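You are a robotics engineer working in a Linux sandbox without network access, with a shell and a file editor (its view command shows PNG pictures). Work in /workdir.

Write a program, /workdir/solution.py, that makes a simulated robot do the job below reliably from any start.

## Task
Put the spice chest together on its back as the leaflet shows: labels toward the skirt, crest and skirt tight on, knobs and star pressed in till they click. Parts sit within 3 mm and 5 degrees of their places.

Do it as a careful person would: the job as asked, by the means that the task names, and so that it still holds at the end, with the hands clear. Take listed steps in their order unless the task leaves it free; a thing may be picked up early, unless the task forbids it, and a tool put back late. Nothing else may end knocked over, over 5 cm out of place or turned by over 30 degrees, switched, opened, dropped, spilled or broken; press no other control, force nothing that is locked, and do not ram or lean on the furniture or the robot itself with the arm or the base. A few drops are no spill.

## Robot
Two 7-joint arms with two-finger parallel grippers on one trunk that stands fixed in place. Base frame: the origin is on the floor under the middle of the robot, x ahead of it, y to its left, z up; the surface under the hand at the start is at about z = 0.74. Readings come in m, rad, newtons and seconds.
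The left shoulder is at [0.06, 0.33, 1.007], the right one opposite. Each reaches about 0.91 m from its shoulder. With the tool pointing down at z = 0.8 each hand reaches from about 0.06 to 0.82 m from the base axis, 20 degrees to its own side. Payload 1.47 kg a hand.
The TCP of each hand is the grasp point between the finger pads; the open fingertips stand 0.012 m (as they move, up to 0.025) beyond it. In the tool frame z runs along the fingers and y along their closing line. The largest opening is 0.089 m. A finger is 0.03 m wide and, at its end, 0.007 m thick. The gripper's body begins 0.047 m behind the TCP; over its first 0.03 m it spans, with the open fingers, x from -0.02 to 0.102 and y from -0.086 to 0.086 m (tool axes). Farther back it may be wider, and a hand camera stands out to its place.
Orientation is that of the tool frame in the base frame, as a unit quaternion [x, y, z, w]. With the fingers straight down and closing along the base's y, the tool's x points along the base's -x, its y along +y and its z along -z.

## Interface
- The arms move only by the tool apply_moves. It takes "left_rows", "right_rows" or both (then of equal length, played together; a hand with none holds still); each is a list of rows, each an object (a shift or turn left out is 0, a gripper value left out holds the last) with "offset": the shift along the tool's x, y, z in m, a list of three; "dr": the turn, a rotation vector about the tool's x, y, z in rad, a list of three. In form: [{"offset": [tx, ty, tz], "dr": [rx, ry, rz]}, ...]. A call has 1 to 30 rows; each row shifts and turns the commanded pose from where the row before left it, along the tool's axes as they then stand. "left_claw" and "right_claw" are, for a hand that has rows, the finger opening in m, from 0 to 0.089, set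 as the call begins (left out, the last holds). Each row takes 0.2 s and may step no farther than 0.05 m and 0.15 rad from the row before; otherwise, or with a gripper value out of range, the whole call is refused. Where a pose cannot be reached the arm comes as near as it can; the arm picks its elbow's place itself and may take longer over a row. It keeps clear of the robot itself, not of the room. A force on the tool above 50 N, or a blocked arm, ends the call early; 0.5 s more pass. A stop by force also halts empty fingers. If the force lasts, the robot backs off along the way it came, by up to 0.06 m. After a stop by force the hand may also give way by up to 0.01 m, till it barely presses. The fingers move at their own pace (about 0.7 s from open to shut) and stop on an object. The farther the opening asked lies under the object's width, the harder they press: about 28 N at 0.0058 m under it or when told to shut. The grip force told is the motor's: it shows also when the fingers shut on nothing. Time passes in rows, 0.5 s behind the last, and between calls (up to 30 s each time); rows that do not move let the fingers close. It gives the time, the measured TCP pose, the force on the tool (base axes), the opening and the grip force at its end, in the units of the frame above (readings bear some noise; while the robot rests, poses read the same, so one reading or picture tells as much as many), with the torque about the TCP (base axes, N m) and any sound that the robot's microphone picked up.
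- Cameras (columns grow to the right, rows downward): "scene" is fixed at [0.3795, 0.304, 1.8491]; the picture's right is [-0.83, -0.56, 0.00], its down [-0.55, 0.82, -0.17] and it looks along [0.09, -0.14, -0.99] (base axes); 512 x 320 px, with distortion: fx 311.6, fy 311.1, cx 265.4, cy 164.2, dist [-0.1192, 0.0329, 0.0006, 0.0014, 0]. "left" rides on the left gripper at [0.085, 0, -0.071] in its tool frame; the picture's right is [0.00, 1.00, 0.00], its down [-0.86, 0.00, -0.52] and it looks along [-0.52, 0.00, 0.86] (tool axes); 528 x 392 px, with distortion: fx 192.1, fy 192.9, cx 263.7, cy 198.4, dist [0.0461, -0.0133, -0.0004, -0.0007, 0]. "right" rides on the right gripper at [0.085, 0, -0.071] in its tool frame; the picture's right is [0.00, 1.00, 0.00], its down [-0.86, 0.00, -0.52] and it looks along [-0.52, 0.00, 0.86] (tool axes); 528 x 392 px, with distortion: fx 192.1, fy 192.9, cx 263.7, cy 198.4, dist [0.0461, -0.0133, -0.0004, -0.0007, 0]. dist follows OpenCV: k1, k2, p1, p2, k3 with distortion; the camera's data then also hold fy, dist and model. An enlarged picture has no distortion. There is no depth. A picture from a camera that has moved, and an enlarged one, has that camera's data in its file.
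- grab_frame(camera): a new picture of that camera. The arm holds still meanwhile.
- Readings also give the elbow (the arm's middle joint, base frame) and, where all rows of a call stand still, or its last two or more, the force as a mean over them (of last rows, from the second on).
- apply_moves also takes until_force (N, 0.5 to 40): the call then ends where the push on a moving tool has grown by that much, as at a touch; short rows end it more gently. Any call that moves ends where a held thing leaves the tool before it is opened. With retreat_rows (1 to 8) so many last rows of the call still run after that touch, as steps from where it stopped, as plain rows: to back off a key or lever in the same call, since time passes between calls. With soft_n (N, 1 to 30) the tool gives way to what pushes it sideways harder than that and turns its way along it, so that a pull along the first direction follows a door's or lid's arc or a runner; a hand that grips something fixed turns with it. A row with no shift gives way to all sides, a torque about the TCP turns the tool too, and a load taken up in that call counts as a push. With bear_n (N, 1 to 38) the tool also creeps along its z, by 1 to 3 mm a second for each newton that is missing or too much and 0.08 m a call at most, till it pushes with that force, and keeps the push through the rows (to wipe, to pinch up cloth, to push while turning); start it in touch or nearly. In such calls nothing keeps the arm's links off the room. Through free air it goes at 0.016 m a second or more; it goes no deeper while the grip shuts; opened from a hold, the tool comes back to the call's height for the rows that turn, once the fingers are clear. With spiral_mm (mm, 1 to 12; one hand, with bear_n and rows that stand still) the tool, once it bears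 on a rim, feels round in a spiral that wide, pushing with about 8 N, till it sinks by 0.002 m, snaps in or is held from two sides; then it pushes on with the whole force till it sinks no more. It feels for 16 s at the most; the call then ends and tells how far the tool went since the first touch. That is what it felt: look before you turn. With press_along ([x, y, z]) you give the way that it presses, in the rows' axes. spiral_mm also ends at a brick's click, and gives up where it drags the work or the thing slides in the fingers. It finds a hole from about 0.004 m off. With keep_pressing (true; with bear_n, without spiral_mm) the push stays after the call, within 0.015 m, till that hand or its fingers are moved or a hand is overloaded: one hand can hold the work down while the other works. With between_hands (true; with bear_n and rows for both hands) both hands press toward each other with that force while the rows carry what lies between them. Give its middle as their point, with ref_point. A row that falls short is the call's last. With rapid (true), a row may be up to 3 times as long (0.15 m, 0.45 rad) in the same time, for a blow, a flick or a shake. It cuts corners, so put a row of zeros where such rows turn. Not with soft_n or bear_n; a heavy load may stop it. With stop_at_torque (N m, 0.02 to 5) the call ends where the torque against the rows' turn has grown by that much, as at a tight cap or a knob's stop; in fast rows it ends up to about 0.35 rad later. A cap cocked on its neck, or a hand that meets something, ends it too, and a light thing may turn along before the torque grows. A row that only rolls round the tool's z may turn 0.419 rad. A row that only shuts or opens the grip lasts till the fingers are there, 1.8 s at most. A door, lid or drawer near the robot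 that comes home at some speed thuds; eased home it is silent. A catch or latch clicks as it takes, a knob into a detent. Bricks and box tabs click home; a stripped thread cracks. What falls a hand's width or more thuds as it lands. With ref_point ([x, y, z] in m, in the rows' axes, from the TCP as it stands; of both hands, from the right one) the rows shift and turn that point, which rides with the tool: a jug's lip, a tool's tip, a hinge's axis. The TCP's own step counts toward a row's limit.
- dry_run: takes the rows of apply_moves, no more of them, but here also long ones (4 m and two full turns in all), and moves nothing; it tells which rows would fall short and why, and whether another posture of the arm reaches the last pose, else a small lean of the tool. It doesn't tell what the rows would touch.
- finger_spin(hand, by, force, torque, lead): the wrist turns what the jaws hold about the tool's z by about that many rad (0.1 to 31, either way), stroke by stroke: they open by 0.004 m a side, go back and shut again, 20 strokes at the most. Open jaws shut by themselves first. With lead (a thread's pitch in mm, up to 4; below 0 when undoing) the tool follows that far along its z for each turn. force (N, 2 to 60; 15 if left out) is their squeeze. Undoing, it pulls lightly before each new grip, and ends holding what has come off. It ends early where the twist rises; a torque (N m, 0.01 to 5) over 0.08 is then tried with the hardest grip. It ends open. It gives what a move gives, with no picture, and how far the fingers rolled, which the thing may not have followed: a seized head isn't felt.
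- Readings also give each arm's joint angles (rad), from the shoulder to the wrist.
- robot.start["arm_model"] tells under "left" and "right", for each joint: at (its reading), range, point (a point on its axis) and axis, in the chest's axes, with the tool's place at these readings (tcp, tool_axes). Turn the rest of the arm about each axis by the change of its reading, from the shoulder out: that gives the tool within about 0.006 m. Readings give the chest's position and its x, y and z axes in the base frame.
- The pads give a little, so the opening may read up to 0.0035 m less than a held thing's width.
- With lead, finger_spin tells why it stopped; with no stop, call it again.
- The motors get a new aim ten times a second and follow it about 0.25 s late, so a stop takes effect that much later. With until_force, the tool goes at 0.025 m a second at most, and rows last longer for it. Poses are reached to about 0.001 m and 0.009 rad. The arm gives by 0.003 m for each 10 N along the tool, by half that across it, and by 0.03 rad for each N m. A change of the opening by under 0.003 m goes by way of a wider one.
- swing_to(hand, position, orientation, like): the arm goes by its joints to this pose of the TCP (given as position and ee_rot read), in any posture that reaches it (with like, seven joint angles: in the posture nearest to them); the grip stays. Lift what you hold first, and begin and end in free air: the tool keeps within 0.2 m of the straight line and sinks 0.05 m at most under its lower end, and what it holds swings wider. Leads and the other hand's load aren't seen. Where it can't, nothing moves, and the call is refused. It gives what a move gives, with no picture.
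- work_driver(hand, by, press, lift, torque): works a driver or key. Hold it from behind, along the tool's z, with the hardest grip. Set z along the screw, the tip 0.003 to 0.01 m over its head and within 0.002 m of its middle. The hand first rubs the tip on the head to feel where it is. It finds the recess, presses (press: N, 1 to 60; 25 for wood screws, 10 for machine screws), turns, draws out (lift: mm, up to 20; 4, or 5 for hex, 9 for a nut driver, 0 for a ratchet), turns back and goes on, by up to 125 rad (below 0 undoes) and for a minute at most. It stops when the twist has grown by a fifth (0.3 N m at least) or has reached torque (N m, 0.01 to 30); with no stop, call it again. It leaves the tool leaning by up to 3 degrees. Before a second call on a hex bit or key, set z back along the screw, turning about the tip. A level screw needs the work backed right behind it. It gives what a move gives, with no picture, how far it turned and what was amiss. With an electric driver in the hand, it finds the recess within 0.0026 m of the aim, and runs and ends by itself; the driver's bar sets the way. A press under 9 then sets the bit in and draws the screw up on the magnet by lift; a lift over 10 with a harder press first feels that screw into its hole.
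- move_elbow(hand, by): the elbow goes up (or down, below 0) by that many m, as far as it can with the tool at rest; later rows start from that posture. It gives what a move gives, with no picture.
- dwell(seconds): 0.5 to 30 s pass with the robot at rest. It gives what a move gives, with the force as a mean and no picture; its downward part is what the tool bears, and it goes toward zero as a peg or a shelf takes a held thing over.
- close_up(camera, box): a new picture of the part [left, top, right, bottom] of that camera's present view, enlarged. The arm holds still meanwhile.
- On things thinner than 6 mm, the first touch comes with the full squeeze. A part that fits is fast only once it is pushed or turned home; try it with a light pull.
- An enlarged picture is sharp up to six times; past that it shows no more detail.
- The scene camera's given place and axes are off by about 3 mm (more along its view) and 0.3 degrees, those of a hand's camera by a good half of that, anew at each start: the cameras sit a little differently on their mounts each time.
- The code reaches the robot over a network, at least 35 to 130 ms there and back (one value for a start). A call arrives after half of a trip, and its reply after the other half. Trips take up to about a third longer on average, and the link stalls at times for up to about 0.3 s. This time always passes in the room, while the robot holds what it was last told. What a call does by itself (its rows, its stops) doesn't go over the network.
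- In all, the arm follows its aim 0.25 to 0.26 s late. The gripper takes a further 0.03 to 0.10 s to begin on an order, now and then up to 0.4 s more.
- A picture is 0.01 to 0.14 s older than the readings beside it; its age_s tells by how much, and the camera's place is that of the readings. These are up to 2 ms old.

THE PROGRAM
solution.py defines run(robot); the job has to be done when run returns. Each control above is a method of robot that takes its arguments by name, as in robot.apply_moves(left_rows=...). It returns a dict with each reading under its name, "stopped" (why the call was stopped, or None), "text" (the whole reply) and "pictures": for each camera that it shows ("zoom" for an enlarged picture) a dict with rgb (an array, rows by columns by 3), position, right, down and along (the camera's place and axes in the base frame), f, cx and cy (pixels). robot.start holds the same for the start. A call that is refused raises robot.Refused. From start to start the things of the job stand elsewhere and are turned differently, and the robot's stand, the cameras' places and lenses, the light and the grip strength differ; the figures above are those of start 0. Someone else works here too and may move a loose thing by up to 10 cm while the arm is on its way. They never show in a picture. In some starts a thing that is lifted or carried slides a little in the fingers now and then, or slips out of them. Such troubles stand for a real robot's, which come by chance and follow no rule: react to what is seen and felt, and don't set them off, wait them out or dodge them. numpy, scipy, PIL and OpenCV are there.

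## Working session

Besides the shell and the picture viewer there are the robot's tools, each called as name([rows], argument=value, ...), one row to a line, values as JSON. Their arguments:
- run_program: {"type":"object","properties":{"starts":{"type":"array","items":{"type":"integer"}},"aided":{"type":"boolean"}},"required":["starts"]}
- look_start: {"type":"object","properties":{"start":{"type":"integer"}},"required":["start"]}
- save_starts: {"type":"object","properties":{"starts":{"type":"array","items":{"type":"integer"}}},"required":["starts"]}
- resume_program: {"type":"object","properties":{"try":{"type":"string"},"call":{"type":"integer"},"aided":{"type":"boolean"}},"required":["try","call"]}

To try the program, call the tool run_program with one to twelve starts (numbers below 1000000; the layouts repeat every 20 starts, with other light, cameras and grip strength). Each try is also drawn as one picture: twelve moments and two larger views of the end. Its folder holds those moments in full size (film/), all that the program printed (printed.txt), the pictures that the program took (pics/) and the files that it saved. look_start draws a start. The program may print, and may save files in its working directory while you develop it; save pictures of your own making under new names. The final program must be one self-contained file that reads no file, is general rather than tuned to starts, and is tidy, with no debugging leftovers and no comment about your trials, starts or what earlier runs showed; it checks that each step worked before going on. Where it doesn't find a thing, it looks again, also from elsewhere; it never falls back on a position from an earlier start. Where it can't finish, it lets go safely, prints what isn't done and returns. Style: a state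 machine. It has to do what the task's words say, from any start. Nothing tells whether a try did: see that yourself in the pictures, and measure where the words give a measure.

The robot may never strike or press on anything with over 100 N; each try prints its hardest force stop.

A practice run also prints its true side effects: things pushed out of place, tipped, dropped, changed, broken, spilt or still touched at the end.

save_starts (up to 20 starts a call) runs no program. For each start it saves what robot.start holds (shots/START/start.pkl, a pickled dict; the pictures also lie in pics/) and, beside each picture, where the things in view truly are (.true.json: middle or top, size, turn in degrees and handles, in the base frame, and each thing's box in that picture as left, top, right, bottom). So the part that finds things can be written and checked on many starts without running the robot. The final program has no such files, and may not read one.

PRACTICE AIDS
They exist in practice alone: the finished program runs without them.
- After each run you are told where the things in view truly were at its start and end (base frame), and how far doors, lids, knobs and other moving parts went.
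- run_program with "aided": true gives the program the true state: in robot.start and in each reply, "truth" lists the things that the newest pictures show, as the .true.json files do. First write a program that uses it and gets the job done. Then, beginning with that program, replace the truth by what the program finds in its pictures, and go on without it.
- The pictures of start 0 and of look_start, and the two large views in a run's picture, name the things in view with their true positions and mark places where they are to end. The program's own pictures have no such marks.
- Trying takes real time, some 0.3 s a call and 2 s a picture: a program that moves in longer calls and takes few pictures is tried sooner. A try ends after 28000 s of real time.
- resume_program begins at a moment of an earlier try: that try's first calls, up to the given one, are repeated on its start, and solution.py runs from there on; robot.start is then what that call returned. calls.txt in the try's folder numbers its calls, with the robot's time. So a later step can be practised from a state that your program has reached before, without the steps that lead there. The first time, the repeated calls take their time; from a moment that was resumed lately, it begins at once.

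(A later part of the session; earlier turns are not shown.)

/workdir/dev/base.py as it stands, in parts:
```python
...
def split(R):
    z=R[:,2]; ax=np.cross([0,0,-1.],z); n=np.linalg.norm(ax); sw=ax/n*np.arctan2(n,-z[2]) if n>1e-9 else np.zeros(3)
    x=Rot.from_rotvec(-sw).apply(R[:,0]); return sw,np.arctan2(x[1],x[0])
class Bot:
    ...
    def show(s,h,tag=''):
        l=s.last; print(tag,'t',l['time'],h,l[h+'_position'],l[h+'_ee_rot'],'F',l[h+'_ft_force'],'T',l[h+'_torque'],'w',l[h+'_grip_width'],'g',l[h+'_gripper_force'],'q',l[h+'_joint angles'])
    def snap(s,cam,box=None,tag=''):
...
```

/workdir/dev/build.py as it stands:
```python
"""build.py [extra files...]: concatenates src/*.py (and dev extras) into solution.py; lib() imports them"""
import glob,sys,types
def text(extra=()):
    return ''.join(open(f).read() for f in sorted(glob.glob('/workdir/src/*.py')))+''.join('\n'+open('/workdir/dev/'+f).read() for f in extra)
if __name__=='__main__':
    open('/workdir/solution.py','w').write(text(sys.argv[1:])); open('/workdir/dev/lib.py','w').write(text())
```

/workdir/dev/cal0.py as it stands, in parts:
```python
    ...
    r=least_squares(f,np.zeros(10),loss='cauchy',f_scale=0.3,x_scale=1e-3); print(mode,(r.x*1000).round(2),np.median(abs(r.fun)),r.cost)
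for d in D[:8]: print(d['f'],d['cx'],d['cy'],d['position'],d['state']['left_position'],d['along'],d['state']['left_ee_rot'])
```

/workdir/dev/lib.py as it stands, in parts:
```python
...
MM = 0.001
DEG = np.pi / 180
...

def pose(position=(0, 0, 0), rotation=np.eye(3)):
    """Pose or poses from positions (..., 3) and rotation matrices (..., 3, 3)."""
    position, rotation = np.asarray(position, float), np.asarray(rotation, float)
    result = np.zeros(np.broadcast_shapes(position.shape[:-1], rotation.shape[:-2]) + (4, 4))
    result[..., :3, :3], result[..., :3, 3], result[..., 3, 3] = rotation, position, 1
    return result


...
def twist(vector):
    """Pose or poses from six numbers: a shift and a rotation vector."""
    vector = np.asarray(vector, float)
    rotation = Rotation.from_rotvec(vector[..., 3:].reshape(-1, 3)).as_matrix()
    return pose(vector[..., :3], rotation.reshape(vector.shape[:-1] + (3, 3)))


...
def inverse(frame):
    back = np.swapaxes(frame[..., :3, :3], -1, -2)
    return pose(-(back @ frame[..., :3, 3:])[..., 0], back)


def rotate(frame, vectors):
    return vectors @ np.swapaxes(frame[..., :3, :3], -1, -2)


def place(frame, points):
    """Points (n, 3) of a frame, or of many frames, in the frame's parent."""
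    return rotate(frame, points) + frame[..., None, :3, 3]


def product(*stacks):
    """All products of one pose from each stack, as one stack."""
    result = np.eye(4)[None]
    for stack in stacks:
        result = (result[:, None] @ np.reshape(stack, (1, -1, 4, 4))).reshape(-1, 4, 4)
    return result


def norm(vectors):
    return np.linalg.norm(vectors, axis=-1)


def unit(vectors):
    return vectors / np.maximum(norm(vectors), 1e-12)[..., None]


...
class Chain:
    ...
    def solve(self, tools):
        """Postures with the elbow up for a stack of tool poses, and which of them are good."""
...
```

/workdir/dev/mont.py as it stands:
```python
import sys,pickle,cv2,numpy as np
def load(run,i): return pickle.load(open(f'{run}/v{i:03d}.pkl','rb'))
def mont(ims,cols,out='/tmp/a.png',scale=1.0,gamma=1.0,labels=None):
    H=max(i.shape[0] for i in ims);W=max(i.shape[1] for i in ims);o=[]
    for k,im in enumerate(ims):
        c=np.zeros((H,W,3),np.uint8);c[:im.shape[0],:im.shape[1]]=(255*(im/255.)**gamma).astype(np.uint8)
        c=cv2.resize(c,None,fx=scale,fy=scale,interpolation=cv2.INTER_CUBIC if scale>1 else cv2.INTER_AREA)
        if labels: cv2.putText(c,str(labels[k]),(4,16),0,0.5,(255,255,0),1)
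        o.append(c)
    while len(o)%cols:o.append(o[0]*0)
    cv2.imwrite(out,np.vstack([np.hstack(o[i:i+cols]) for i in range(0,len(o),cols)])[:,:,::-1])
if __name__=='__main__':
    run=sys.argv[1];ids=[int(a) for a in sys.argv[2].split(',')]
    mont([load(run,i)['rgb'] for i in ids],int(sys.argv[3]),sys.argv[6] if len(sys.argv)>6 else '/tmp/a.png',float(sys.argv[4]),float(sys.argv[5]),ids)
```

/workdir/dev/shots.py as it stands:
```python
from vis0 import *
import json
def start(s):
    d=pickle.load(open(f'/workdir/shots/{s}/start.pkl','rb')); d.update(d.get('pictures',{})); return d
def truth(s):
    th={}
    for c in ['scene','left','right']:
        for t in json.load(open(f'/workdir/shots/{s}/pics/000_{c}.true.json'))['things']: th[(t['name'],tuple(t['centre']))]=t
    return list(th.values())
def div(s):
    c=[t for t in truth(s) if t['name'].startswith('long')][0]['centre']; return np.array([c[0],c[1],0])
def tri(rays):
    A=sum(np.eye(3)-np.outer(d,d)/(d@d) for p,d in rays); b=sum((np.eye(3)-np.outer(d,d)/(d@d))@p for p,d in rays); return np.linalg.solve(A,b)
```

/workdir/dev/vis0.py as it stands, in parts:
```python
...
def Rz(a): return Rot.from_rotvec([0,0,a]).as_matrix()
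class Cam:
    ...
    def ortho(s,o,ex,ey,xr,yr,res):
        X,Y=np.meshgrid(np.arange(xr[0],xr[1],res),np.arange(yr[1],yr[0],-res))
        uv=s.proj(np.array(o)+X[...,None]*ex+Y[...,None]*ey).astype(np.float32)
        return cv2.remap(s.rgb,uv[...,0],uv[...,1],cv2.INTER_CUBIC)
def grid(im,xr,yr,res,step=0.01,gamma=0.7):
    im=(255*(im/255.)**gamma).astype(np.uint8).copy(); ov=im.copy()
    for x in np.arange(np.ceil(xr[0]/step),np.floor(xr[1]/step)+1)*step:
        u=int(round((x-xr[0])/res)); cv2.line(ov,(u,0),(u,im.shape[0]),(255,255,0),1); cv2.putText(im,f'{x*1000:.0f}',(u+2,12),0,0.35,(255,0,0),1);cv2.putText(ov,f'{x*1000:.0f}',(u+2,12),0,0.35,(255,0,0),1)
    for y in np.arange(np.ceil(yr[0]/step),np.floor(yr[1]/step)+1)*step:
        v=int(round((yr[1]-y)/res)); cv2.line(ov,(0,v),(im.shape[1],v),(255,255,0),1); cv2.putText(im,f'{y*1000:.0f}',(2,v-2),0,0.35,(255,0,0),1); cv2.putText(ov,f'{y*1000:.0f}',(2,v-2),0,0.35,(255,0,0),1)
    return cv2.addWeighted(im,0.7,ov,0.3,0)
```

View /tmp/a.png

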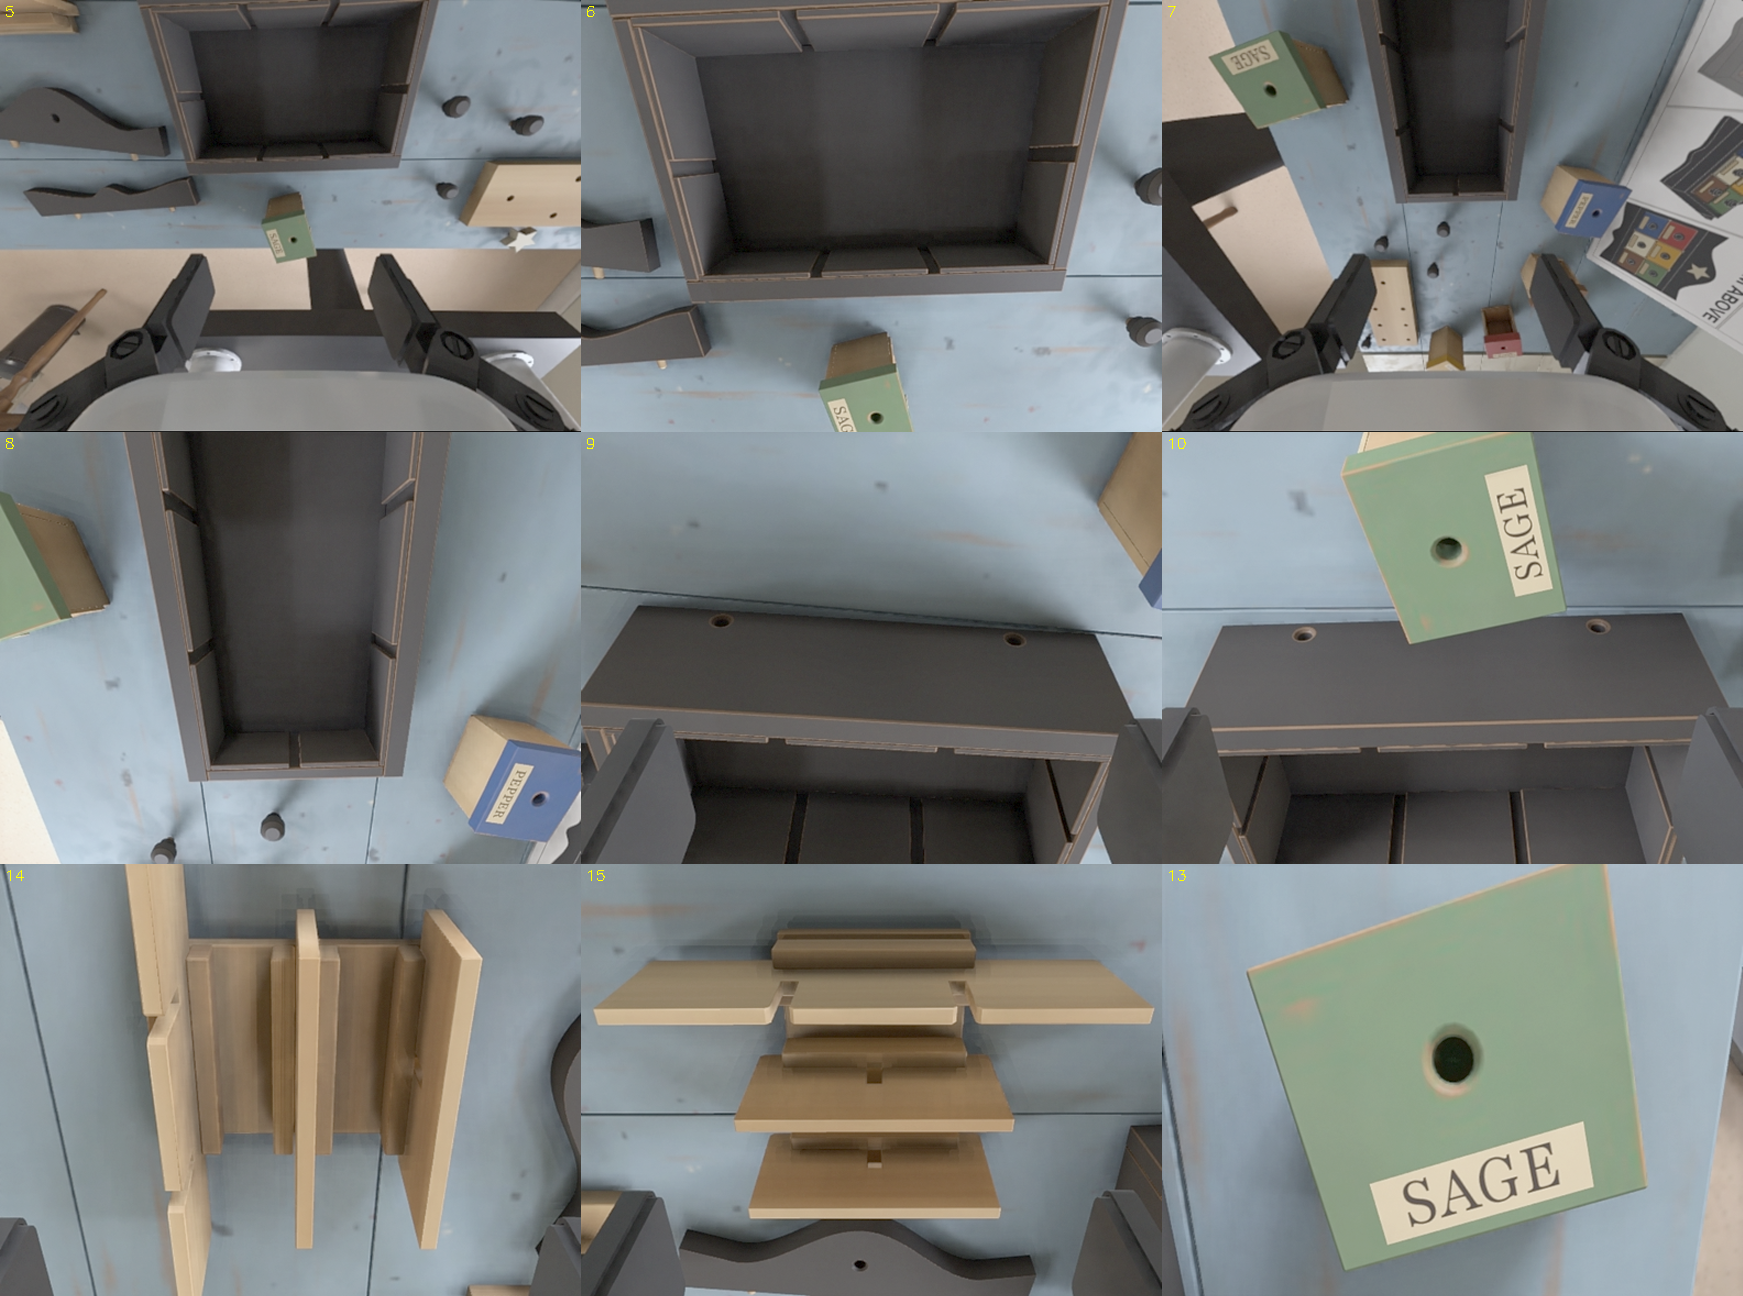

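```bash
cd /workdir/dev; cat > m4.py <<'EOF'
from shots import *
from scipy.optimize import least_squares
ex=np.array([1.,0,0]);ey=np.array([0,1.,0]);ez=np.array([0,0,1.])
# boards
corr=np.load('/tmp/corr4L.npy'); T={t['name'].split()[1]:t for t in truth(4)}
for name,ids in (('crest',(16,17)),('skirt',(18,19))):
    t=T[name]; a=np.radians(t['yaw']); R=Rz(a); out=[]
    for i in ids:
        c=Cam(load('../runs/004_start4',i),corr); res=.0002
        im=c.ortho([*t['centre'][:2],.756],R[:,0],R[:,1],(-.11,.11),(-.04,.04),res); out.append(im)
    if name=='crest': ims=[]
    ims+= [grid(o,(-.11,.11),(-.04,.04),res,0.01,0.6) for o in out]
mont(ims,2,'/tmp/a.png',0.85)
run='../runs/005_start2'; corr=np.load('/tmp/corr2right.npy'); o=div(2)
ims=[]
for z in (.756,.76):
  for i in (4,5,16,24,30):
    c=Cam(load(run,i),corr); ims.append(grid(c.ortho(o+[-.265,-.585,z],ex,ey,(-.055,.055),(-.125,.125),.0006),(-.055,.055),(-.125,.125),.0006,0.02,1))
mont(ims,10,'/tmp/b.png')
EOF
python m4.py
```

```text
(no output)
```

View /tmp/a.png

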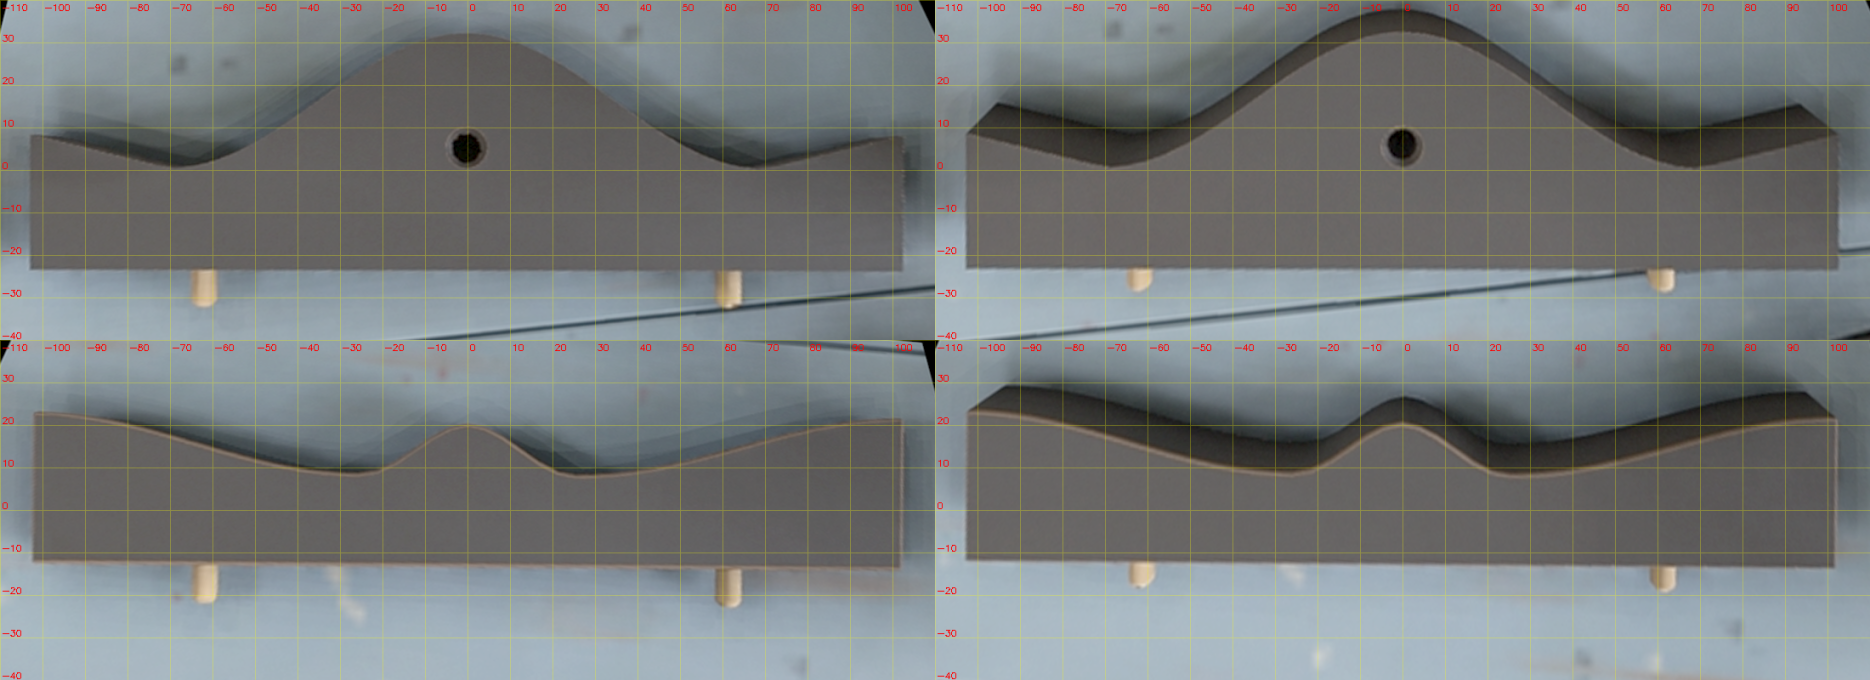

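View /tmp/b.png

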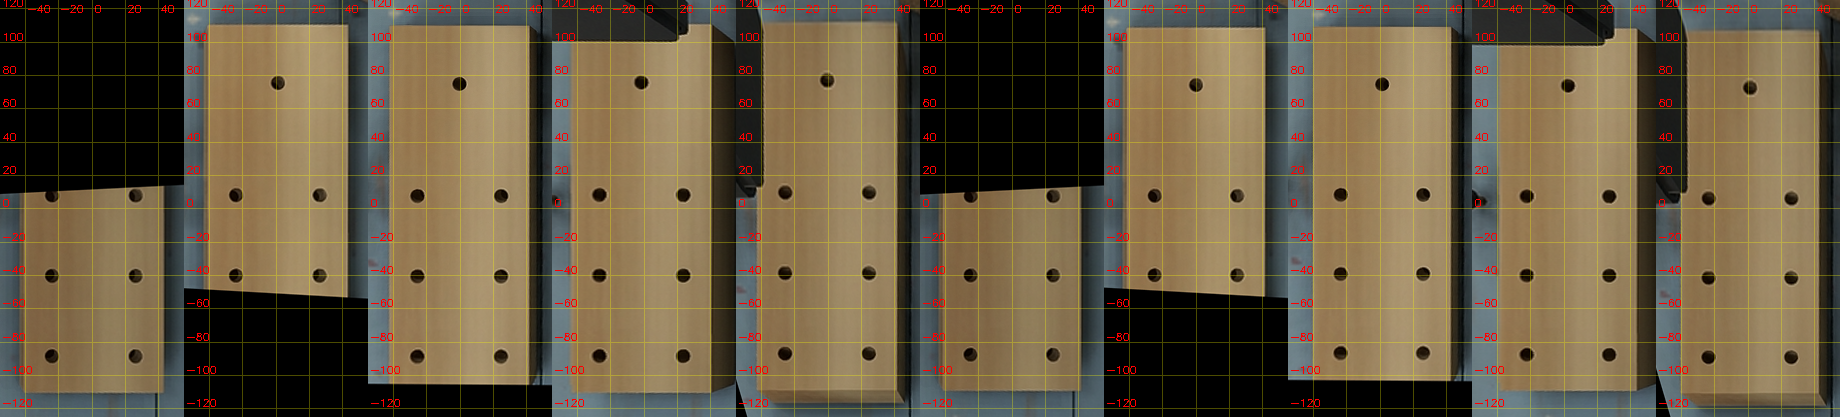

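```bash
cd /workdir/src; cat > 30_shapes.py <<'EOF'


# ---------------------------------------------------------------------------------------------
# Shapes: everything is a union of convex solids, written down in millimetres
# ---------------------------------------------------------------------------------------------

class Solid:
    """The convex hull of some points. A decal is only a mark on another solid's surface."""

    def __init__(self, points, colour, decal=False):
        self.hull = ConvexHull(np.asarray(points, float) * MM)
        self.planes = np.unique(self.hull.equations.round(6), axis=0)
        self.colour, self.decal = colour, decal

    def contains(self, points):
        return (points @ self.planes[:, :3].T + self.planes[:, 3] < 1e-6).all(-1)

    def edges(self, spacing):
        """Rows of point, tangent and the normals of the two faces that meet there."""
        hull, rows = self.hull, []
        for face, neighbours in enumerate(hull.neighbors):
            for corner, other in enumerate(neighbours):
                first, second = hull.equations[[face, other], :3]
                if face < other and first @ second < 0.9999:
                    a, b = hull.points[np.delete(hull.simplices[face], corner)]
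                    count = int(norm(b - a) / spacing + 0.7)
                    rows += [[a + (b - a) * (i + 0.5) / count, unit(b - a), first, second] for i in range(count)]
        return np.reshape(rows, (-1, 4, 3))

    def faces(self, area, random):
        """Rows of point and normal, each for that much of the surface."""
        corners = self.hull.points[self.hull.simplices]
        sizes = norm(np.cross(corners[:, 1] - corners[:, 0], corners[:, 2] - corners[:, 0])) / 2
        face = np.searchsorted(np.cumsum(sizes), np.arange(area / 2, sizes.sum(), area))
        points = np.einsum('nk,nkj->nj', random.dirichlet(np.ones(3), len(face)), corners[face])
        return np.stack([points, self.hull.equations[face, :3]], 1)


def box(x, y, z, colour, decal=False):
    """A box from three ranges; a single number stands for the range from minus to plus that."""
    ranges = [(-r, r) if np.isscalar(r) else r for r in (x, y, z)]
    return Solid(list(itertools.product(*ranges)), colour, decal)


def prism(outline, z, colour):
    return Solid([(x, y, height) for x, y in outline for height in z], colour)


def lathe(profile, colour, centre=(0, 0, 0), axes=(X, Y, Z), sides=20, decal=False):
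    """A solid of revolution from (radius, height) pairs."""
    angles = np.arange(sides) * 2 * np.pi / sides
    points = [(r * np.cos(a), r * np.sin(a), height) for r, height in profile for a in angles]
    return Solid(np.array(points) @ np.array(axes) + centre, colour, decal)


def hole(x, y, z, radius):
    return lathe([(radius, 0), (radius, 0.2)], 'any', (x, y, z), sides=10, decal=True)


class Body:
    """A union of solids that rays can be cast at."""

    def __init__(self, solids):
        bulk = [solid for solid in solids if not solid.decal]
        self.planes = np.concatenate([solid.planes for solid in bulk]).astype(np.float32)
        self.first_plane = np.cumsum([0] + [len(solid.planes) for solid in bulk[:-1]])
        self.tints = np.array([COLOUR[solid.colour] for solid in bulk])
        points = np.concatenate([solid.hull.points for solid in bulk])
        self.corners = points[ConvexHull(points).vertices]
        self.middle = (points.min(0) + points.max(0)) / 2
        self.radius = norm(points - self.middle).max()

    def pierce(self, origins, directions, margin=0.0):
        """Where each ray enters each solid (grown by the margin); infinite where it misses."""
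        normals = self.planes[:, :3].T
        height = np.float32(origins) @ normals + (self.planes[:, 3] - np.float32(margin))
        rate = np.float32(directions) @ normals
        rate = np.where(np.abs(rate) < 1e-7, np.float32(1e-7), rate)
        at = -height / rate
        enter = np.maximum.reduceat(np.where(rate < 0, at, -np.inf), self.first_plane, -1)
        leave = np.minimum.reduceat(np.where(rate > 0, at, np.inf), self.first_plane, -1)
        return np.where((enter < leave) & (leave > 0), enter, np.inf)


class Shape(Body):
    """A body with the samples that it is recognised by. Its first solid has its main colour."""

    def __init__(self, solids, spacing):
        super().__init__(solids)
        self.colour = solids[0].colour
        random = np.random.default_rng(0)
        area = sum(solid.hull.area for solid in solids) / 500
        edges, faces, tints = [], [], []
        for solid in solids:
            others = [other for other in solids if other is not solid]

            def in_the_open(points):
                return ~np.any([other.contains(points) for other in others] + [np.zeros(len(points), bool)], 0)

            rows = solid.edges(spacing * MM)
            point, _, first, second = np.swapaxes(rows, 0, 1)
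            edges.append(rows[in_the_open(point + 0.1 * MM * (first - 0.3 * second))
                              & in_the_open(point + 0.1 * MM * (second - 0.3 * first))])
            rows = solid.faces(area, random)
            faces.append(rows[in_the_open(rows[:, 0] + 0.1 * MM * rows[:, 1])])
            tints += [COLOUR[solid.colour]] * len(faces[-1])
        self.edges, self.faces, self.face_tints = np.concatenate(edges), np.concatenate(faces), np.array(tints)
        self.sharp = np.sum(self.edges[:, 2] * self.edges[:, 3], -1) < 0.9
        self.heart = self.faces[self.face_tints == COLOUR[self.colour], 0].mean(0)


# Colours as (log brightness, log red over green, log blue over green), less those of the table
# top: mean and spread.
PALETTE = {
    'table': ((-0.15, 0.00, 0.00), (0.35, 0.045, 0.045)),
    'dark': ((-0.95, 0.19, -0.11), (0.30, 0.060, 0.060)),
    'wood': ((-0.10, 0.40, -0.44), (0.35, 0.060, 0.090)),
    'red': ((-0.50, 1.00, -0.19), (0.30, 0.150, 0.100)),
    'yellow': ((-0.15, 0.44, -0.97), (0.30, 0.070, 0.150)),
    'green': ((-0.27, -0.04, -0.36), (0.30, 0.060, 0.070)),
    'blue': ((-0.42, -0.11, 0.32), (0.30, 0.080, 0.080)),
    'cream': ((0.25, 0.22, -0.24), (0.30, 0.050, 0.060)),
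    'brown': ((-0.48, 0.47, -0.35), (0.25, 0.060, 0.060)),
    'paper': ((0.40, 0.15, -0.07), (0.30, 0.050, 0.050)),
}
COLOUR = {name: index for index, name in enumerate([*PALETTE, 'any'])}

CASE_TOP = 62 * MM
CASE_FLOOR = 6 * MM
GROOVE = 31.7 * MM
CELL_X, CELL_Y = 63.4 * MM, 26.5 * MM
DRAWER_HEIGHT = 68 * MM
BOARD_THICKNESS = 16 * MM
PEG = 8 * MM


def case_shape():
    solids = [box(103, 65, (0, 6), 'dark')]
    for s in (-1, 1):
        solids += [box(103, (53.5 * s, 65 * s), (6, 62), 'dark'), box((95.5 * s, 103 * s), 53.5, (6, 62), 'dark')]
        solids += [box(x, (50 * s, 53.5 * s), (6, 61.7), 'dark') for x in ((-92, -35.5), 28, (35.5, 92))]
        solids += [box((92 * s, 95.5 * s), y, (6, 61.7), 'dark') for y in ((-53.5, -3.8), (3.8, 53.5))]
    return Shape(solids, 6)


def long_divider_shape():
    teeth = [box(x, 3, (28, 56), 'wood') for x in ((-94, -35.3), 28.1, (35.3, 94))]
    return Shape([box(94, 3, (0, 28), 'wood')] + teeth, 4)


def short_divider_shape():
    return Shape([box(52.6, 3, (28, 56), 'wood')] + [box(x, 3, (0, 28), 'wood') for x in ((-52.6, -3.6), (3.6, 52.6))], 3)


def board_shape(profile, marks=()):
    """A crest or skirt from one half of its outline; the origin is mid the edge with the dowels."""
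    outline = [(-x, y) for x, y in profile[:0:-1]] + profile
    strips = [prism([(a[0], 0), (b[0], 0), b, a], (0, 16), 'dark') for a, b in zip(outline, outline[1:])]
    dowels = [lathe([(3.1, 0), (3.1, 8.5), (2, 10)], 'wood', (x, 0, 8), (X, Z, -Y), sides=12) for x in (-64, 64)]
    return Shape(strips + dowels + list(marks), 4)


def drawer_shape(colour):
    return Shape([box(30, 25, (56, 68), colour), box(28, 22.7, (9, 56), 'wood'), box(26, 22, (0, 9), 'wood'),
                  box(20, (-22.2, -11.2), (68, 68.2), 'cream', decal=True), hole(0, 4, 68, 5)], 3)


def peg_solid():
    return lathe([(2.3, 0), (3.4, 1.5), (3.4, 8)], 'wood', sides=12)


def knob_shape():
    head = lathe([(5.5, 12.5), (9.7, 16), (9.7, 24.5), (6, 28)], 'dark')
    return Shape([head, lathe([(6.75, 8), (5.5, 12.5)], 'dark'), peg_solid()], 1.5)


def star_shape():
    outline = [(r * np.sin(a), r * np.cos(a)) for r, a in zip([21, 9.5] * 5, np.arange(10) * 36 * DEG)]
    points = [prism([outline[i - 1], outline[i], outline[i + 1]], (8, 20), 'cream') for i in range(0, 10, 2)]
    return Shape([prism(outline[1::2], (8, 20), 'cream')] + points + [peg_solid()], 1.8)


RACK_SLOTS = (44, 0, -44)


def rack_shape(filled):
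    """The dividers' rack, with the long divider in its first slot if it is filled."""
    solids = [box(40, 60, (0, 8), 'wood')]
    for slot, half in zip(RACK_SLOTS, (94, 52.6, 52.6)):
        solids += [box(40, (slot + 4 * s, slot + 10 * s), (8, 22), 'wood') for s in (-1, 1)]
        solids += [box(half, (slot - 3, slot + 3), (8, 64), 'wood')] * filled
    return Shape(solids, 6)


STAND_HOLES = [(0, 75)] + [(x, y) for y in (8, -40, -88) for x in (25, -25)]
STAND_TOP = 18 * MM


def stand_shape():
    return Shape([box(42, 110, (0, 18), 'wood')] + [hole(x, y, 18, 4) for x, y in STAND_HOLES], 4)


def leaflet_shape():
    """The leaflet leans back from its foot, toward its +x."""
    return Shape([Solid([(x, y, z) for y in (-210, 210) for x, z in ((0, 0), (136, 278), (150, 0))], 'paper')], 15)


def fingertip(width):
    """How far the fingertips stand beyond the TCP at that opening."""
    return np.sqrt(0.056 ** 2 - (width / 2 - 0.009) ** 2) - 0.031


def finger_solids(width):
    pad, tip = width / 2 / MM, fingertip(width) / MM
    solids = []
    for s in (-1, 1):
        knuckle = [(x, s * y, z) for x in (-11, 11) for y in (pad, pad + 17) for z in (tip - 55, tip - 40)]
        link = [(x, s * y, z) for x in (-14, 14) for y, z in ((50 + 0.82 * pad, tip - 63), (50 + 0.82 * pad, tip - 75), (30, -70))]
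        solids += [box(15, (s * pad, s * (pad + 7)), (tip - 40, tip), 'any'),
                   box(7.5, (s * pad, s * (pad + 13)), (tip - 45, tip - 10), 'any'), Solid(knuckle + link, 'any')]
    return solids


def palm_solids():
    return [box(21, 50, (-75, -47), 'any'), box(34, 52, (-150, -75), 'any'), box((68, 103), 18, (-90, -53), 'any'),
            box((30, 100), 20, (-150, -90), 'any'), lathe([(45, -150), (48, -290)], 'any', sides=8)]
EOF
cat > 40_vision.py <<'EOF'


# ---------------------------------------------------------------------------------------------
# Vision
# ---------------------------------------------------------------------------------------------

TONE_LOW, TONE_STEP, TONE_BINS = np.array([-2.2, -0.5, -1.5]), np.array([0.1, 0.03, 0.035]), (32, 62, 62)


def colour_table():
    """For each bin of tones: how well it agrees with each colour of the palette, from -1 to 1."""
    tones = TONE_LOW + (np.indices(TONE_BINS).reshape(3, -1).T + 0.5) * TONE_STEP
    distance = np.stack([norm((tones - mean) / spread) for mean, spread in PALETTE.values()], -1)
    nearest = np.minimum(distance.min(-1, keepdims=True), 3.5)
    agreement = np.clip(1 - (distance - nearest) / 1.2, -1, 1)
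    return np.c_[agreement, np.zeros(len(tones))].astype(np.float32)


AGREEMENT = colour_table()


def tones_of(rgb):
    mix = np.array([[1 / 3, 1 / 3, 1 / 3], [1, -1, 0], [0, -1, 1]], np.float32)
    return cv2.transform(np.log(rgb.astype(np.float32) + 6), mix)


def sample(image, pixels):
    """Interpolated values of an image at pixels (n, m, 2)."""
    return cv2.remap(image, np.float32(pixels), None, cv2.INTER_LINEAR, borderMode=cv2.BORDER_REPLICATE)


@dataclass
class Lens:
    """What is learnt about a camera: how it really sits on its mount, and how it sees the table top."""
    error: np.ndarray = field(default_factory=lambda: np.eye(4))
    table: np.ndarray = field(default_factory=lambda: np.array([4.7, -0.17, 0.09]))


class View:
    """One picture with its camera, and the robot's own bodies as they stood at the time."""

    COARSE = 4

    def __init__(self, picture, lens, robot_bodies):
        self.rgb, self.lens, self.robot_bodies = picture['rgb'], lens, robot_bodies
        axes = np.c_[picture['right'], picture['down'], picture['along']]
        self.given = pose(picture['position'], Rotation.from_matrix(axes).as_matrix())
        self.focal = np.array([picture['f'], picture.get('fy', picture['f'])])
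        self.centre = np.array([picture['cx'], picture['cy']])
        self.distortion = np.array(picture.get('dist', np.zeros(5)), float)
        self.size = np.array(self.rgb.shape[1::-1])
        self.cache = {}

    @property
    def frame(self):
        return self.given @ self.lens.error

    def remember(self, key, make):
        if key not in self.cache:
            self.cache[key] = make()
        return self.cache[key]

    def project(self, points):
        """Pixels of points, and which of them lie in the picture."""
        frame = self.frame
        local = (points - frame[:3, 3]) @ frame[:3, :3]
        depth = np.maximum(local[..., 2], 1e-3)
        x, y = np.clip(local[..., 0] / depth, -1.6, 1.6), np.clip(local[..., 1] / depth, -1.6, 1.6)
        if self.distortion.any():
            k1, k2, p1, p2, k3 = self.distortion
            r = x * x + y * y
            gain = 1 + r * (k1 + r * (k2 + r * k3)) + 2 * (p1 * y + p2 * x)
            x, y = x * gain + p2 * r, y * gain + p1 * r
        u, v = x * self.focal[0] + self.centre[0], y * self.focal[1] + self.centre[1]
        inside = (local[..., 2] > 0.02) & (u > 1) & (v > 1) & (u < self.size[0] - 2) & (v < self.size[1] - 2)
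        return np.stack([u, v], -1), inside

    def local_rays(self, pixels):
        matrix = np.array([[self.focal[0], 0, self.centre[0]], [0, self.focal[1], self.centre[1]], [0, 0, 1]])
        flat = cv2.undistortPoints(np.reshape(pixels, (-1, 1, 2)).astype(float), matrix, self.distortion)
        return unit(np.c_[flat[:, 0], np.ones(len(flat))]).reshape(np.shape(pixels)[:-1] + (3,))

    def grain(self, point):
        """The size of a pixel at that point."""
        return abs((point - self.frame[:3, 3]) @ self.frame[:3, 2]) / self.focal[0]

    def tones(self):
        return cv2.GaussianBlur(tones_of(self.rgb), (0, 0), 0.7)

    def table_tones(self, expected, tolerance):
        """The tones of those pixels that probably show the table top."""
        tones = tones_of(self.rgb[:self.size[1] * 3 // 4:5, ::5]).reshape(-1, 3)
        return tones[(np.abs(tones - expected) < (0.9, tolerance, tolerance)).all(-1)]

    def bins(self):
        """Each pixel's row in the table of colours."""
        def make():
            table = self.table_tones(self.lens.table, 0.06)
            level = np.percentile(table[:, 0], 60) if len(table) > 400 else self.lens.table[0]
            reference = np.r_[np.clip(level, self.lens.table[0] - 0.2, self.lens.table[0] + 0.4), self.lens.table[1:]]
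            index = ((self.tones() - np.float32(reference + TONE_LOW)) / np.float32(TONE_STEP)).astype(np.int32)
            return np.ravel_multi_index(np.moveaxis(index, -1, 0), TONE_BINS, mode='clip').astype(np.int32)
        return self.remember('bins', make)

    def layer(self, body, frame):
        """A coarse rendering of one body: its window in the picture, distances and colours."""
        def make():
            grid = np.stack(np.meshgrid(*[np.arange(0, n, self.COARSE) + 1.5 for n in self.size]), -1)
            rays = self.remember('rays', lambda: np.float32(self.local_rays(grid)))
            eye = inverse(frame) @ self.frame
            towards = (body.middle - eye[:3, 3]) @ eye[:3, :3]
            cone = np.sqrt(1 - (body.radius / norm(towards)) ** 2) if norm(towards) > body.radius else -1
            cells = np.flatnonzero(rays @ unit(towards) > cone)
            hits = body.pierce(eye[:3, 3], rotate(eye, rays.reshape(-1, 3)[cells]))
            hits[hits < 0] = np.inf
            met = np.isfinite(hits).any(-1)
            return cells[met], hits[met].min(-1), body.tints[hits[met].argmin(-1)]
        return self.remember((body, frame.tobytes()), make)

    def backdrop(self, others):
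        """Coarse pictures of the distance to, and the colour of, the robot and other known things."""
        shape = tuple(-(-self.size[::-1] // self.COARSE))
        distance, tint = np.full(shape, 9.0, np.float32), np.full(shape, -1)
        for body, frame in self.robot_bodies + others:
            cells, near, colours = self.layer(body, frame)
            front = near < distance.flat[cells]
            distance.flat[cells[front]], tint.flat[cells[front]] = near[front], colours[front]
        return cv2.erode(distance, np.ones((3, 3), np.uint8)), tint


class Sight:
    """A view as it is used to find one thing among known others."""

    def __init__(self, view, others):
        self.view, self.eye = view, view.frame[:3, 3]
        self.distance, self.tint = view.backdrop(others)

    def lookup(self, points):
        """For points: pixel rows and columns, whether they can be seen, and the colour known behind."""
        pixels, inside = self.view.project(points)
        column, row = np.moveaxis(np.where(inside[..., None], pixels + 0.5, 0).astype(int), -1, 0)
        cell = row // View.COARSE, column // View.COARSE
        return row, column, inside & (norm(points - self.eye) < self.distance[cell] + 4 * MM), self.tint[cell]

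    def agreement(self, points, tints):
        """How well the colours at points agree with those given, and where that says anything."""
        row, column, seen, behind = self.lookup(points)
        telling = seen & (behind != tints)
        return AGREEMENT[self.view.bins()[row, column], tints] * telling, telling

    def coverage(self, shape, poses):
        """For each pose: the agreeing less the disagreeing share of the surface, and the share that tells."""
        eyes = place(inverse(poses), self.eye[None])
        facing = np.maximum(np.sum(unit(eyes - shape.middle) * shape.faces[:, 1], -1), 0) * 4 / len(shape.faces)
        agreement, telling = self.agreement(place(poses, shape.faces[:, 0]), shape.face_tints)
        return np.sum(facing * agreement, -1), np.sum(facing * telling, -1)

    def edge_profiles(self, shape, frame, reach):
        """The visible edge points, the way across each, and the picture's edges along that way."""
        eye = place(inverse(frame), self.eye[None])[0]
        point, tangent, first, second = np.swapaxes(shape.edges, 0, 1)
        outline = np.sum((eye - point) * first, -1) * np.sum((eye - point) * second, -1) < 0
        world = place(frame, point)
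        chosen = np.flatnonzero((outline | shape.sharp) & self.lookup(world)[2]
                                & (norm(np.cross(unit(eye - point), tangent)) > 0.3))
        chosen = chosen[np.isinf(shape.pierce(point[chosen], eye - point[chosen], -0.15 * MM)).all(-1)]
        if len(chosen) < 6:
            return None
        world, tangent = world[chosen], rotate(frame, tangent[chosen])
        across = unit(np.cross(world - self.eye, tangent))
        grain = max(self.view.grain(world.mean(0)), reach / 14)
        offsets = np.linspace(-1, 1, 41) * (reach + 2 * grain)
        line = world[:, None] + offsets[:, None] * across[:, None]
        tones = self.view.remember('tones', self.view.tones)
        profile = np.mean([sample(tones, self.view.project(line + s * grain * tangent[:, None])[0])
                           for s in (-1.5, 0, 1.5)], 0)
        width = 0.6 * grain / (offsets[1] - offsets[0])
        slope = ndimage.gaussian_filter1d(profile, width, axis=1, order=1, mode='nearest') * 3.5 * width
        step = norm(slope * (1, 1.6, 1.6))
        peak = (step >= ndimage.maximum_filter1d(step, 3, axis=1)) & (np.abs(offsets) < offsets[-1] - grain)
        strength = peak * step ** 2 / (step ** 2 + 0.07 ** 2)
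        rise, bend = np.gradient(step, axis=1), np.diff(step, 2, axis=1, prepend=0, append=0)
        fine = np.clip(-rise / np.minimum(bend, -1e-6), -0.5, 0.5) * (offsets[1] - offsets[0])
        return point[chosen], world, across, offsets + fine, strength, outline[chosen], np.full(len(chosen), grain)


@dataclass
class Fit:
    """A pose, with the share of the outline found in the pictures and the agreement of the colours."""
    frame: np.ndarray
    outline: float = 0.0
    colour: float = 0.0

    @property
    def merit(self):
        return self.outline + 0.4 * self.colour


def about(centre, axes, change):
    """The motion that shifts and turns by the change, in these axes and about this centre."""
    pivot = pose(centre, axes)
    return pivot @ twist(change) @ inverse(pivot)


def fit_edges(shape, frame, sights, axes, slack, reaches=(4 * MM, 1.5 * MM)):
    """Moves a pose, by about the slack (six numbers in those axes), till the shape's edges lie on the pictures'."""
    start, change, outline_found = frame, np.zeros(6), 0.0
    centre = place(start, shape.middle[None])[0]
    for reach in reaches:
        profiles = [found for found in (sight.edge_profiles(shape, frame, reach) for sight in sights) if found]
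        if not profiles:
            return Fit(start)
        point, origin, across, offsets, strength, outline, grain = map(np.concatenate, zip(*profiles))
        finest = np.maximum(0.3 * MM, 0.55 * grain)
        for share in (0.7, 0.5, 0.35, 0.25, 0.15, 0.1, 0.1):
            world = place(frame, point)
            miss = offsets - np.sum((world - origin) * across, -1, keepdims=True)
            spread = np.maximum(share * reach, finest)
            pull = strength * np.exp(-0.5 * (miss / spread[:, None]) ** 2)
            mass = pull.sum(-1) + 1e-9
            weight = mass / (mass + 0.3) * np.where(outline, 1, 0.5) / (3 * finest) ** 2
            rows = np.c_[across @ axes, np.cross(world - centre, across) @ axes]
            normal = rows.T @ (weight[:, None] * rows) + np.diag(slack ** -2.0)
            change += np.linalg.solve(normal, rows.T @ (weight * np.sum(pull * miss, -1) / mass) - change / slack ** 2)
            frame = about(centre, axes, change) @ start
        found = np.max(strength * np.exp(-0.5 * (miss / (1.6 * finest[:, None])) ** 2), -1)
        outline_found = np.average(found, weights=np.where(outline, 1, 0.3))
    agreeing, telling = np.sum([sight.coverage(shape, frame[None]) for sight in sights], 0)[:, 0]
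    return Fit(frame, outline_found, agreeing / (telling + 0.05))


def distinct(shape, poses, scores, count, spacing):
    """The best of the poses, leaving out those that bring the shape near to where a better one has it."""
    marks = place(poses, shape.middle + shape.radius * np.array([X, Y, Z, -X]) * 0.7)
    chosen, scores = [], scores.copy()
    while len(chosen) < count and np.isfinite(scores.max()):
        chosen.append(scores.argmax())
        scores[norm(marks - marks[chosen[-1]]).max(-1) < spacing] = -np.inf
    return poses[chosen]


def match_colours(shape, poses, sights, axes, free, step, count):
    """Climbs from the best of the poses, along three free motions, to where the colours agree most."""
    def score(stack):
        return np.sum([sight.coverage(shape, stack)[0] for sight in sights], 0)

    moves = np.zeros((27, 6))
    moves[:, free] = list(itertools.product((0, -1, 1), repeat=3))
    moves[:, 3:] /= shape.radius
    poses = distinct(shape, poses, score(poses), 2 * count, 2 * step)
    while True:
        centres = place(poses, shape.middle[None])
        tried = about(centres, axes, moves * step) @ poses[:, None]
        scores = score(tried.reshape(-1, 4, 4)).reshape(len(poses), -1)
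        poses = tried[np.arange(len(poses)), scores.argmax(-1)]
        step *= 0.6
        if step < 1.2 * MM:
            return distinct(shape, poses, scores.max(-1), count, 3 * MM)
EOF
cd ../dev; cat > vt.py <<'EOF'
from lib import *
import pickle,time,glob,cv2
from mont import load,mont
from shots import start,truth,div
HB={}
def hand_body(w):
    k=round(w,3)
    if k not in HB: HB[k]=Body(finger_solids(k)+palm_solids())
    return HB[k]
def views_of(run,ids,lens):
    V=[]
    for i in ids:
        d=load(run,i); s=d['state']; rb=[(hand_body(s[h+'_grip_width']),pose(s[h+'_position'],Rotation.from_quat(s[h+'_ee_rot']).as_matrix())) for h in ('left','right')]
        v=View(d,lens[d['cam']],rb); v.id=i; v.cam=d['cam']; V.append(v)
    return V
def draw(im,view,shape,frame,others=(),col=(255,0,0),k=1):
    p=Sight(view,list(others)).edge_profiles(shape,frame,.002)
    if p is None: return im
    uv,ins=view.project(p[1])
    for (u,v),o in zip(uv,p[5]): cv2.circle(im,(int((u*k+(k-1)/2)*16),int((v*k+(k-1)/2)*16)),14,col if o else (0,255,255),-1,cv2.LINE_AA,4)
    return im
def big(view,k=1,gamma=0.7):
    im=(255*(view.rgb/255.)**gamma).astype(np.uint8)
    return cv2.resize(im,None,fx=k,fy=k,interpolation=cv2.INTER_CUBIC)
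PAINT=np.array([(90,140,190),(20,20,20),(220,160,80),(255,0,0),(255,255,0),(0,200,0),(0,0,255),(255,240,200),(120,60,20),(255,255,255),(255,0,255)],np.uint8)
def classes(view):
    a=AGREEMENT[view.bins()][...,:-1]; c=a.argmax(-1); c[a.max(-1)<0.2]=len(PAINT)-1; return PAINT[c]
def learn(lens,V):
    for h in lens:
        for tol in (0.15,0.08,0.05):
            lens[h].table=np.median(np.concatenate([v.table_tones(lens[h].table,tol) for v in V if v.cam==h]),0)
EOF
python build.py; cat > t1.py <<'EOF'
from vt import *
t=time.time()
SH={'case':case_shape(),'long':long_divider_shape(),'short':short_divider_shape(),'rack':rack_shape(0),'stand':stand_shape(),'leaflet':leaflet_shape(),'knob':knob_shape(),'star':star_shape(),'drawer':drawer_shape('red')}
print(time.time()-t,{k:(len(s.edges),len(s.faces),len(s.planes)) for k,s in SH.items()})
ims=[]
for s in (2,0,15,11):
    lens={h:Lens(twist(np.load(f'/tmp/corr{s}{h}.npy'))) for h in ('left','right')}
    V=views_of(f'../runs/005_start{s}',range(1,31),lens); learn(lens,V); print(s,[lens[h].table.round(2) for h in lens])
    for v in V[:30:1]:
        tt=v.table_tones(v.lens.table,0.06)
        if s==2: print(v.id,len(tt),np.median(tt,0).round(2) if len(tt) else '',end=' | ')
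    for i in (3,9,6,12):
        ims+=[V[i-1].rgb,classes(V[i-1])]
mont(ims,8,'/tmp/a.png',0.45)
EOF
python t1.py
```

```text
0.18175435066223145 {'case': (582, 318, 90), 'long': (314, 456, 24), 'short': (276, 462, 18), 'rack': (384, 422, 42), 'stand': (394, 495, 6), 'leaflet': (184, 500, 5), 'knob': (576, 432, 110), 'star': (314, 337, 58), 'drawer': (420, 331, 18)}
2 [array([ 4.87, -0.17,  0.16], dtype=float32), array([ 4.65, -0.18,  0.07], dtype=float32)]
1 2952 [ 4.92 -0.14  0.13] | 2 996 [ 4.88 -0.13  0.12] | 3 3694 [ 4.83 -0.17  0.15] | 4 905 [ 4.7  -0.16  0.05] | 5 1824 [ 4.77 -0.15  0.05] | 6 2829 [ 4.68 -0.18  0.07] | 7 4030 [ 4.82 -0.18  0.16] | 8 4380 [ 4.95 -0.16  0.16] | 9 3949 [ 4.96 -0.17  0.15] | 10 2088 [ 4.79 -0.18  0.07] | 11 4497 [ 4.64 -0.17  0.07] | 12 3542 [ 4.68 -0.18  0.07] | 13 3675 [ 4.69 -0.18  0.16] | 14 1476 [ 4.86 -0.16  0.15] | 15 3901 [ 4.96 -0.17  0.16] | 16 2360 [ 4.63 -0.16  0.06] | 17 5098 [ 4.6  -0.18  0.07] | 18 3318 [ 4.7  -0.18  0.07] | 19 3970 [ 4.9  -0.16  0.15] | 20 4948 [ 4.85 -0.18  0.16] | 21 3864 [ 4.87 -0.17  0.16] | 22 5113 [ 4.65 -0.18  0.06] | 23 2985 [ 4.57 -0.18  0.07] | 24 3004 [ 4.63 -0.17  0.07] | 25 2138 [ 5.06 -0.16  0.15] | 26 3515 [ 4.85 -0.18  0.16] | 27 3124 [ 4.86 -0.18  0.16] | 28 414 [ 4.57 -0.19  0.06] | 29 260 [ 4.83 -0.18  0.07] | 30 3968 [ 4.61 -0.18  0.07] | 0 [array([ 4.86, -0.11,  0.04], dtype=float32), array([ 4.83, -0.06,  0.01], dtype=float32)]
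15 [array([ 4.81, -0.14,  0.08], dtype=float32), array([ 4.72, -0.16,  0.07], dtype=float32)]
11 [array([ 4.88, -0.11,  0.08], dtype=float32), array([ 4.67, -0.16,  0.1 ], dtype=float32)]
```

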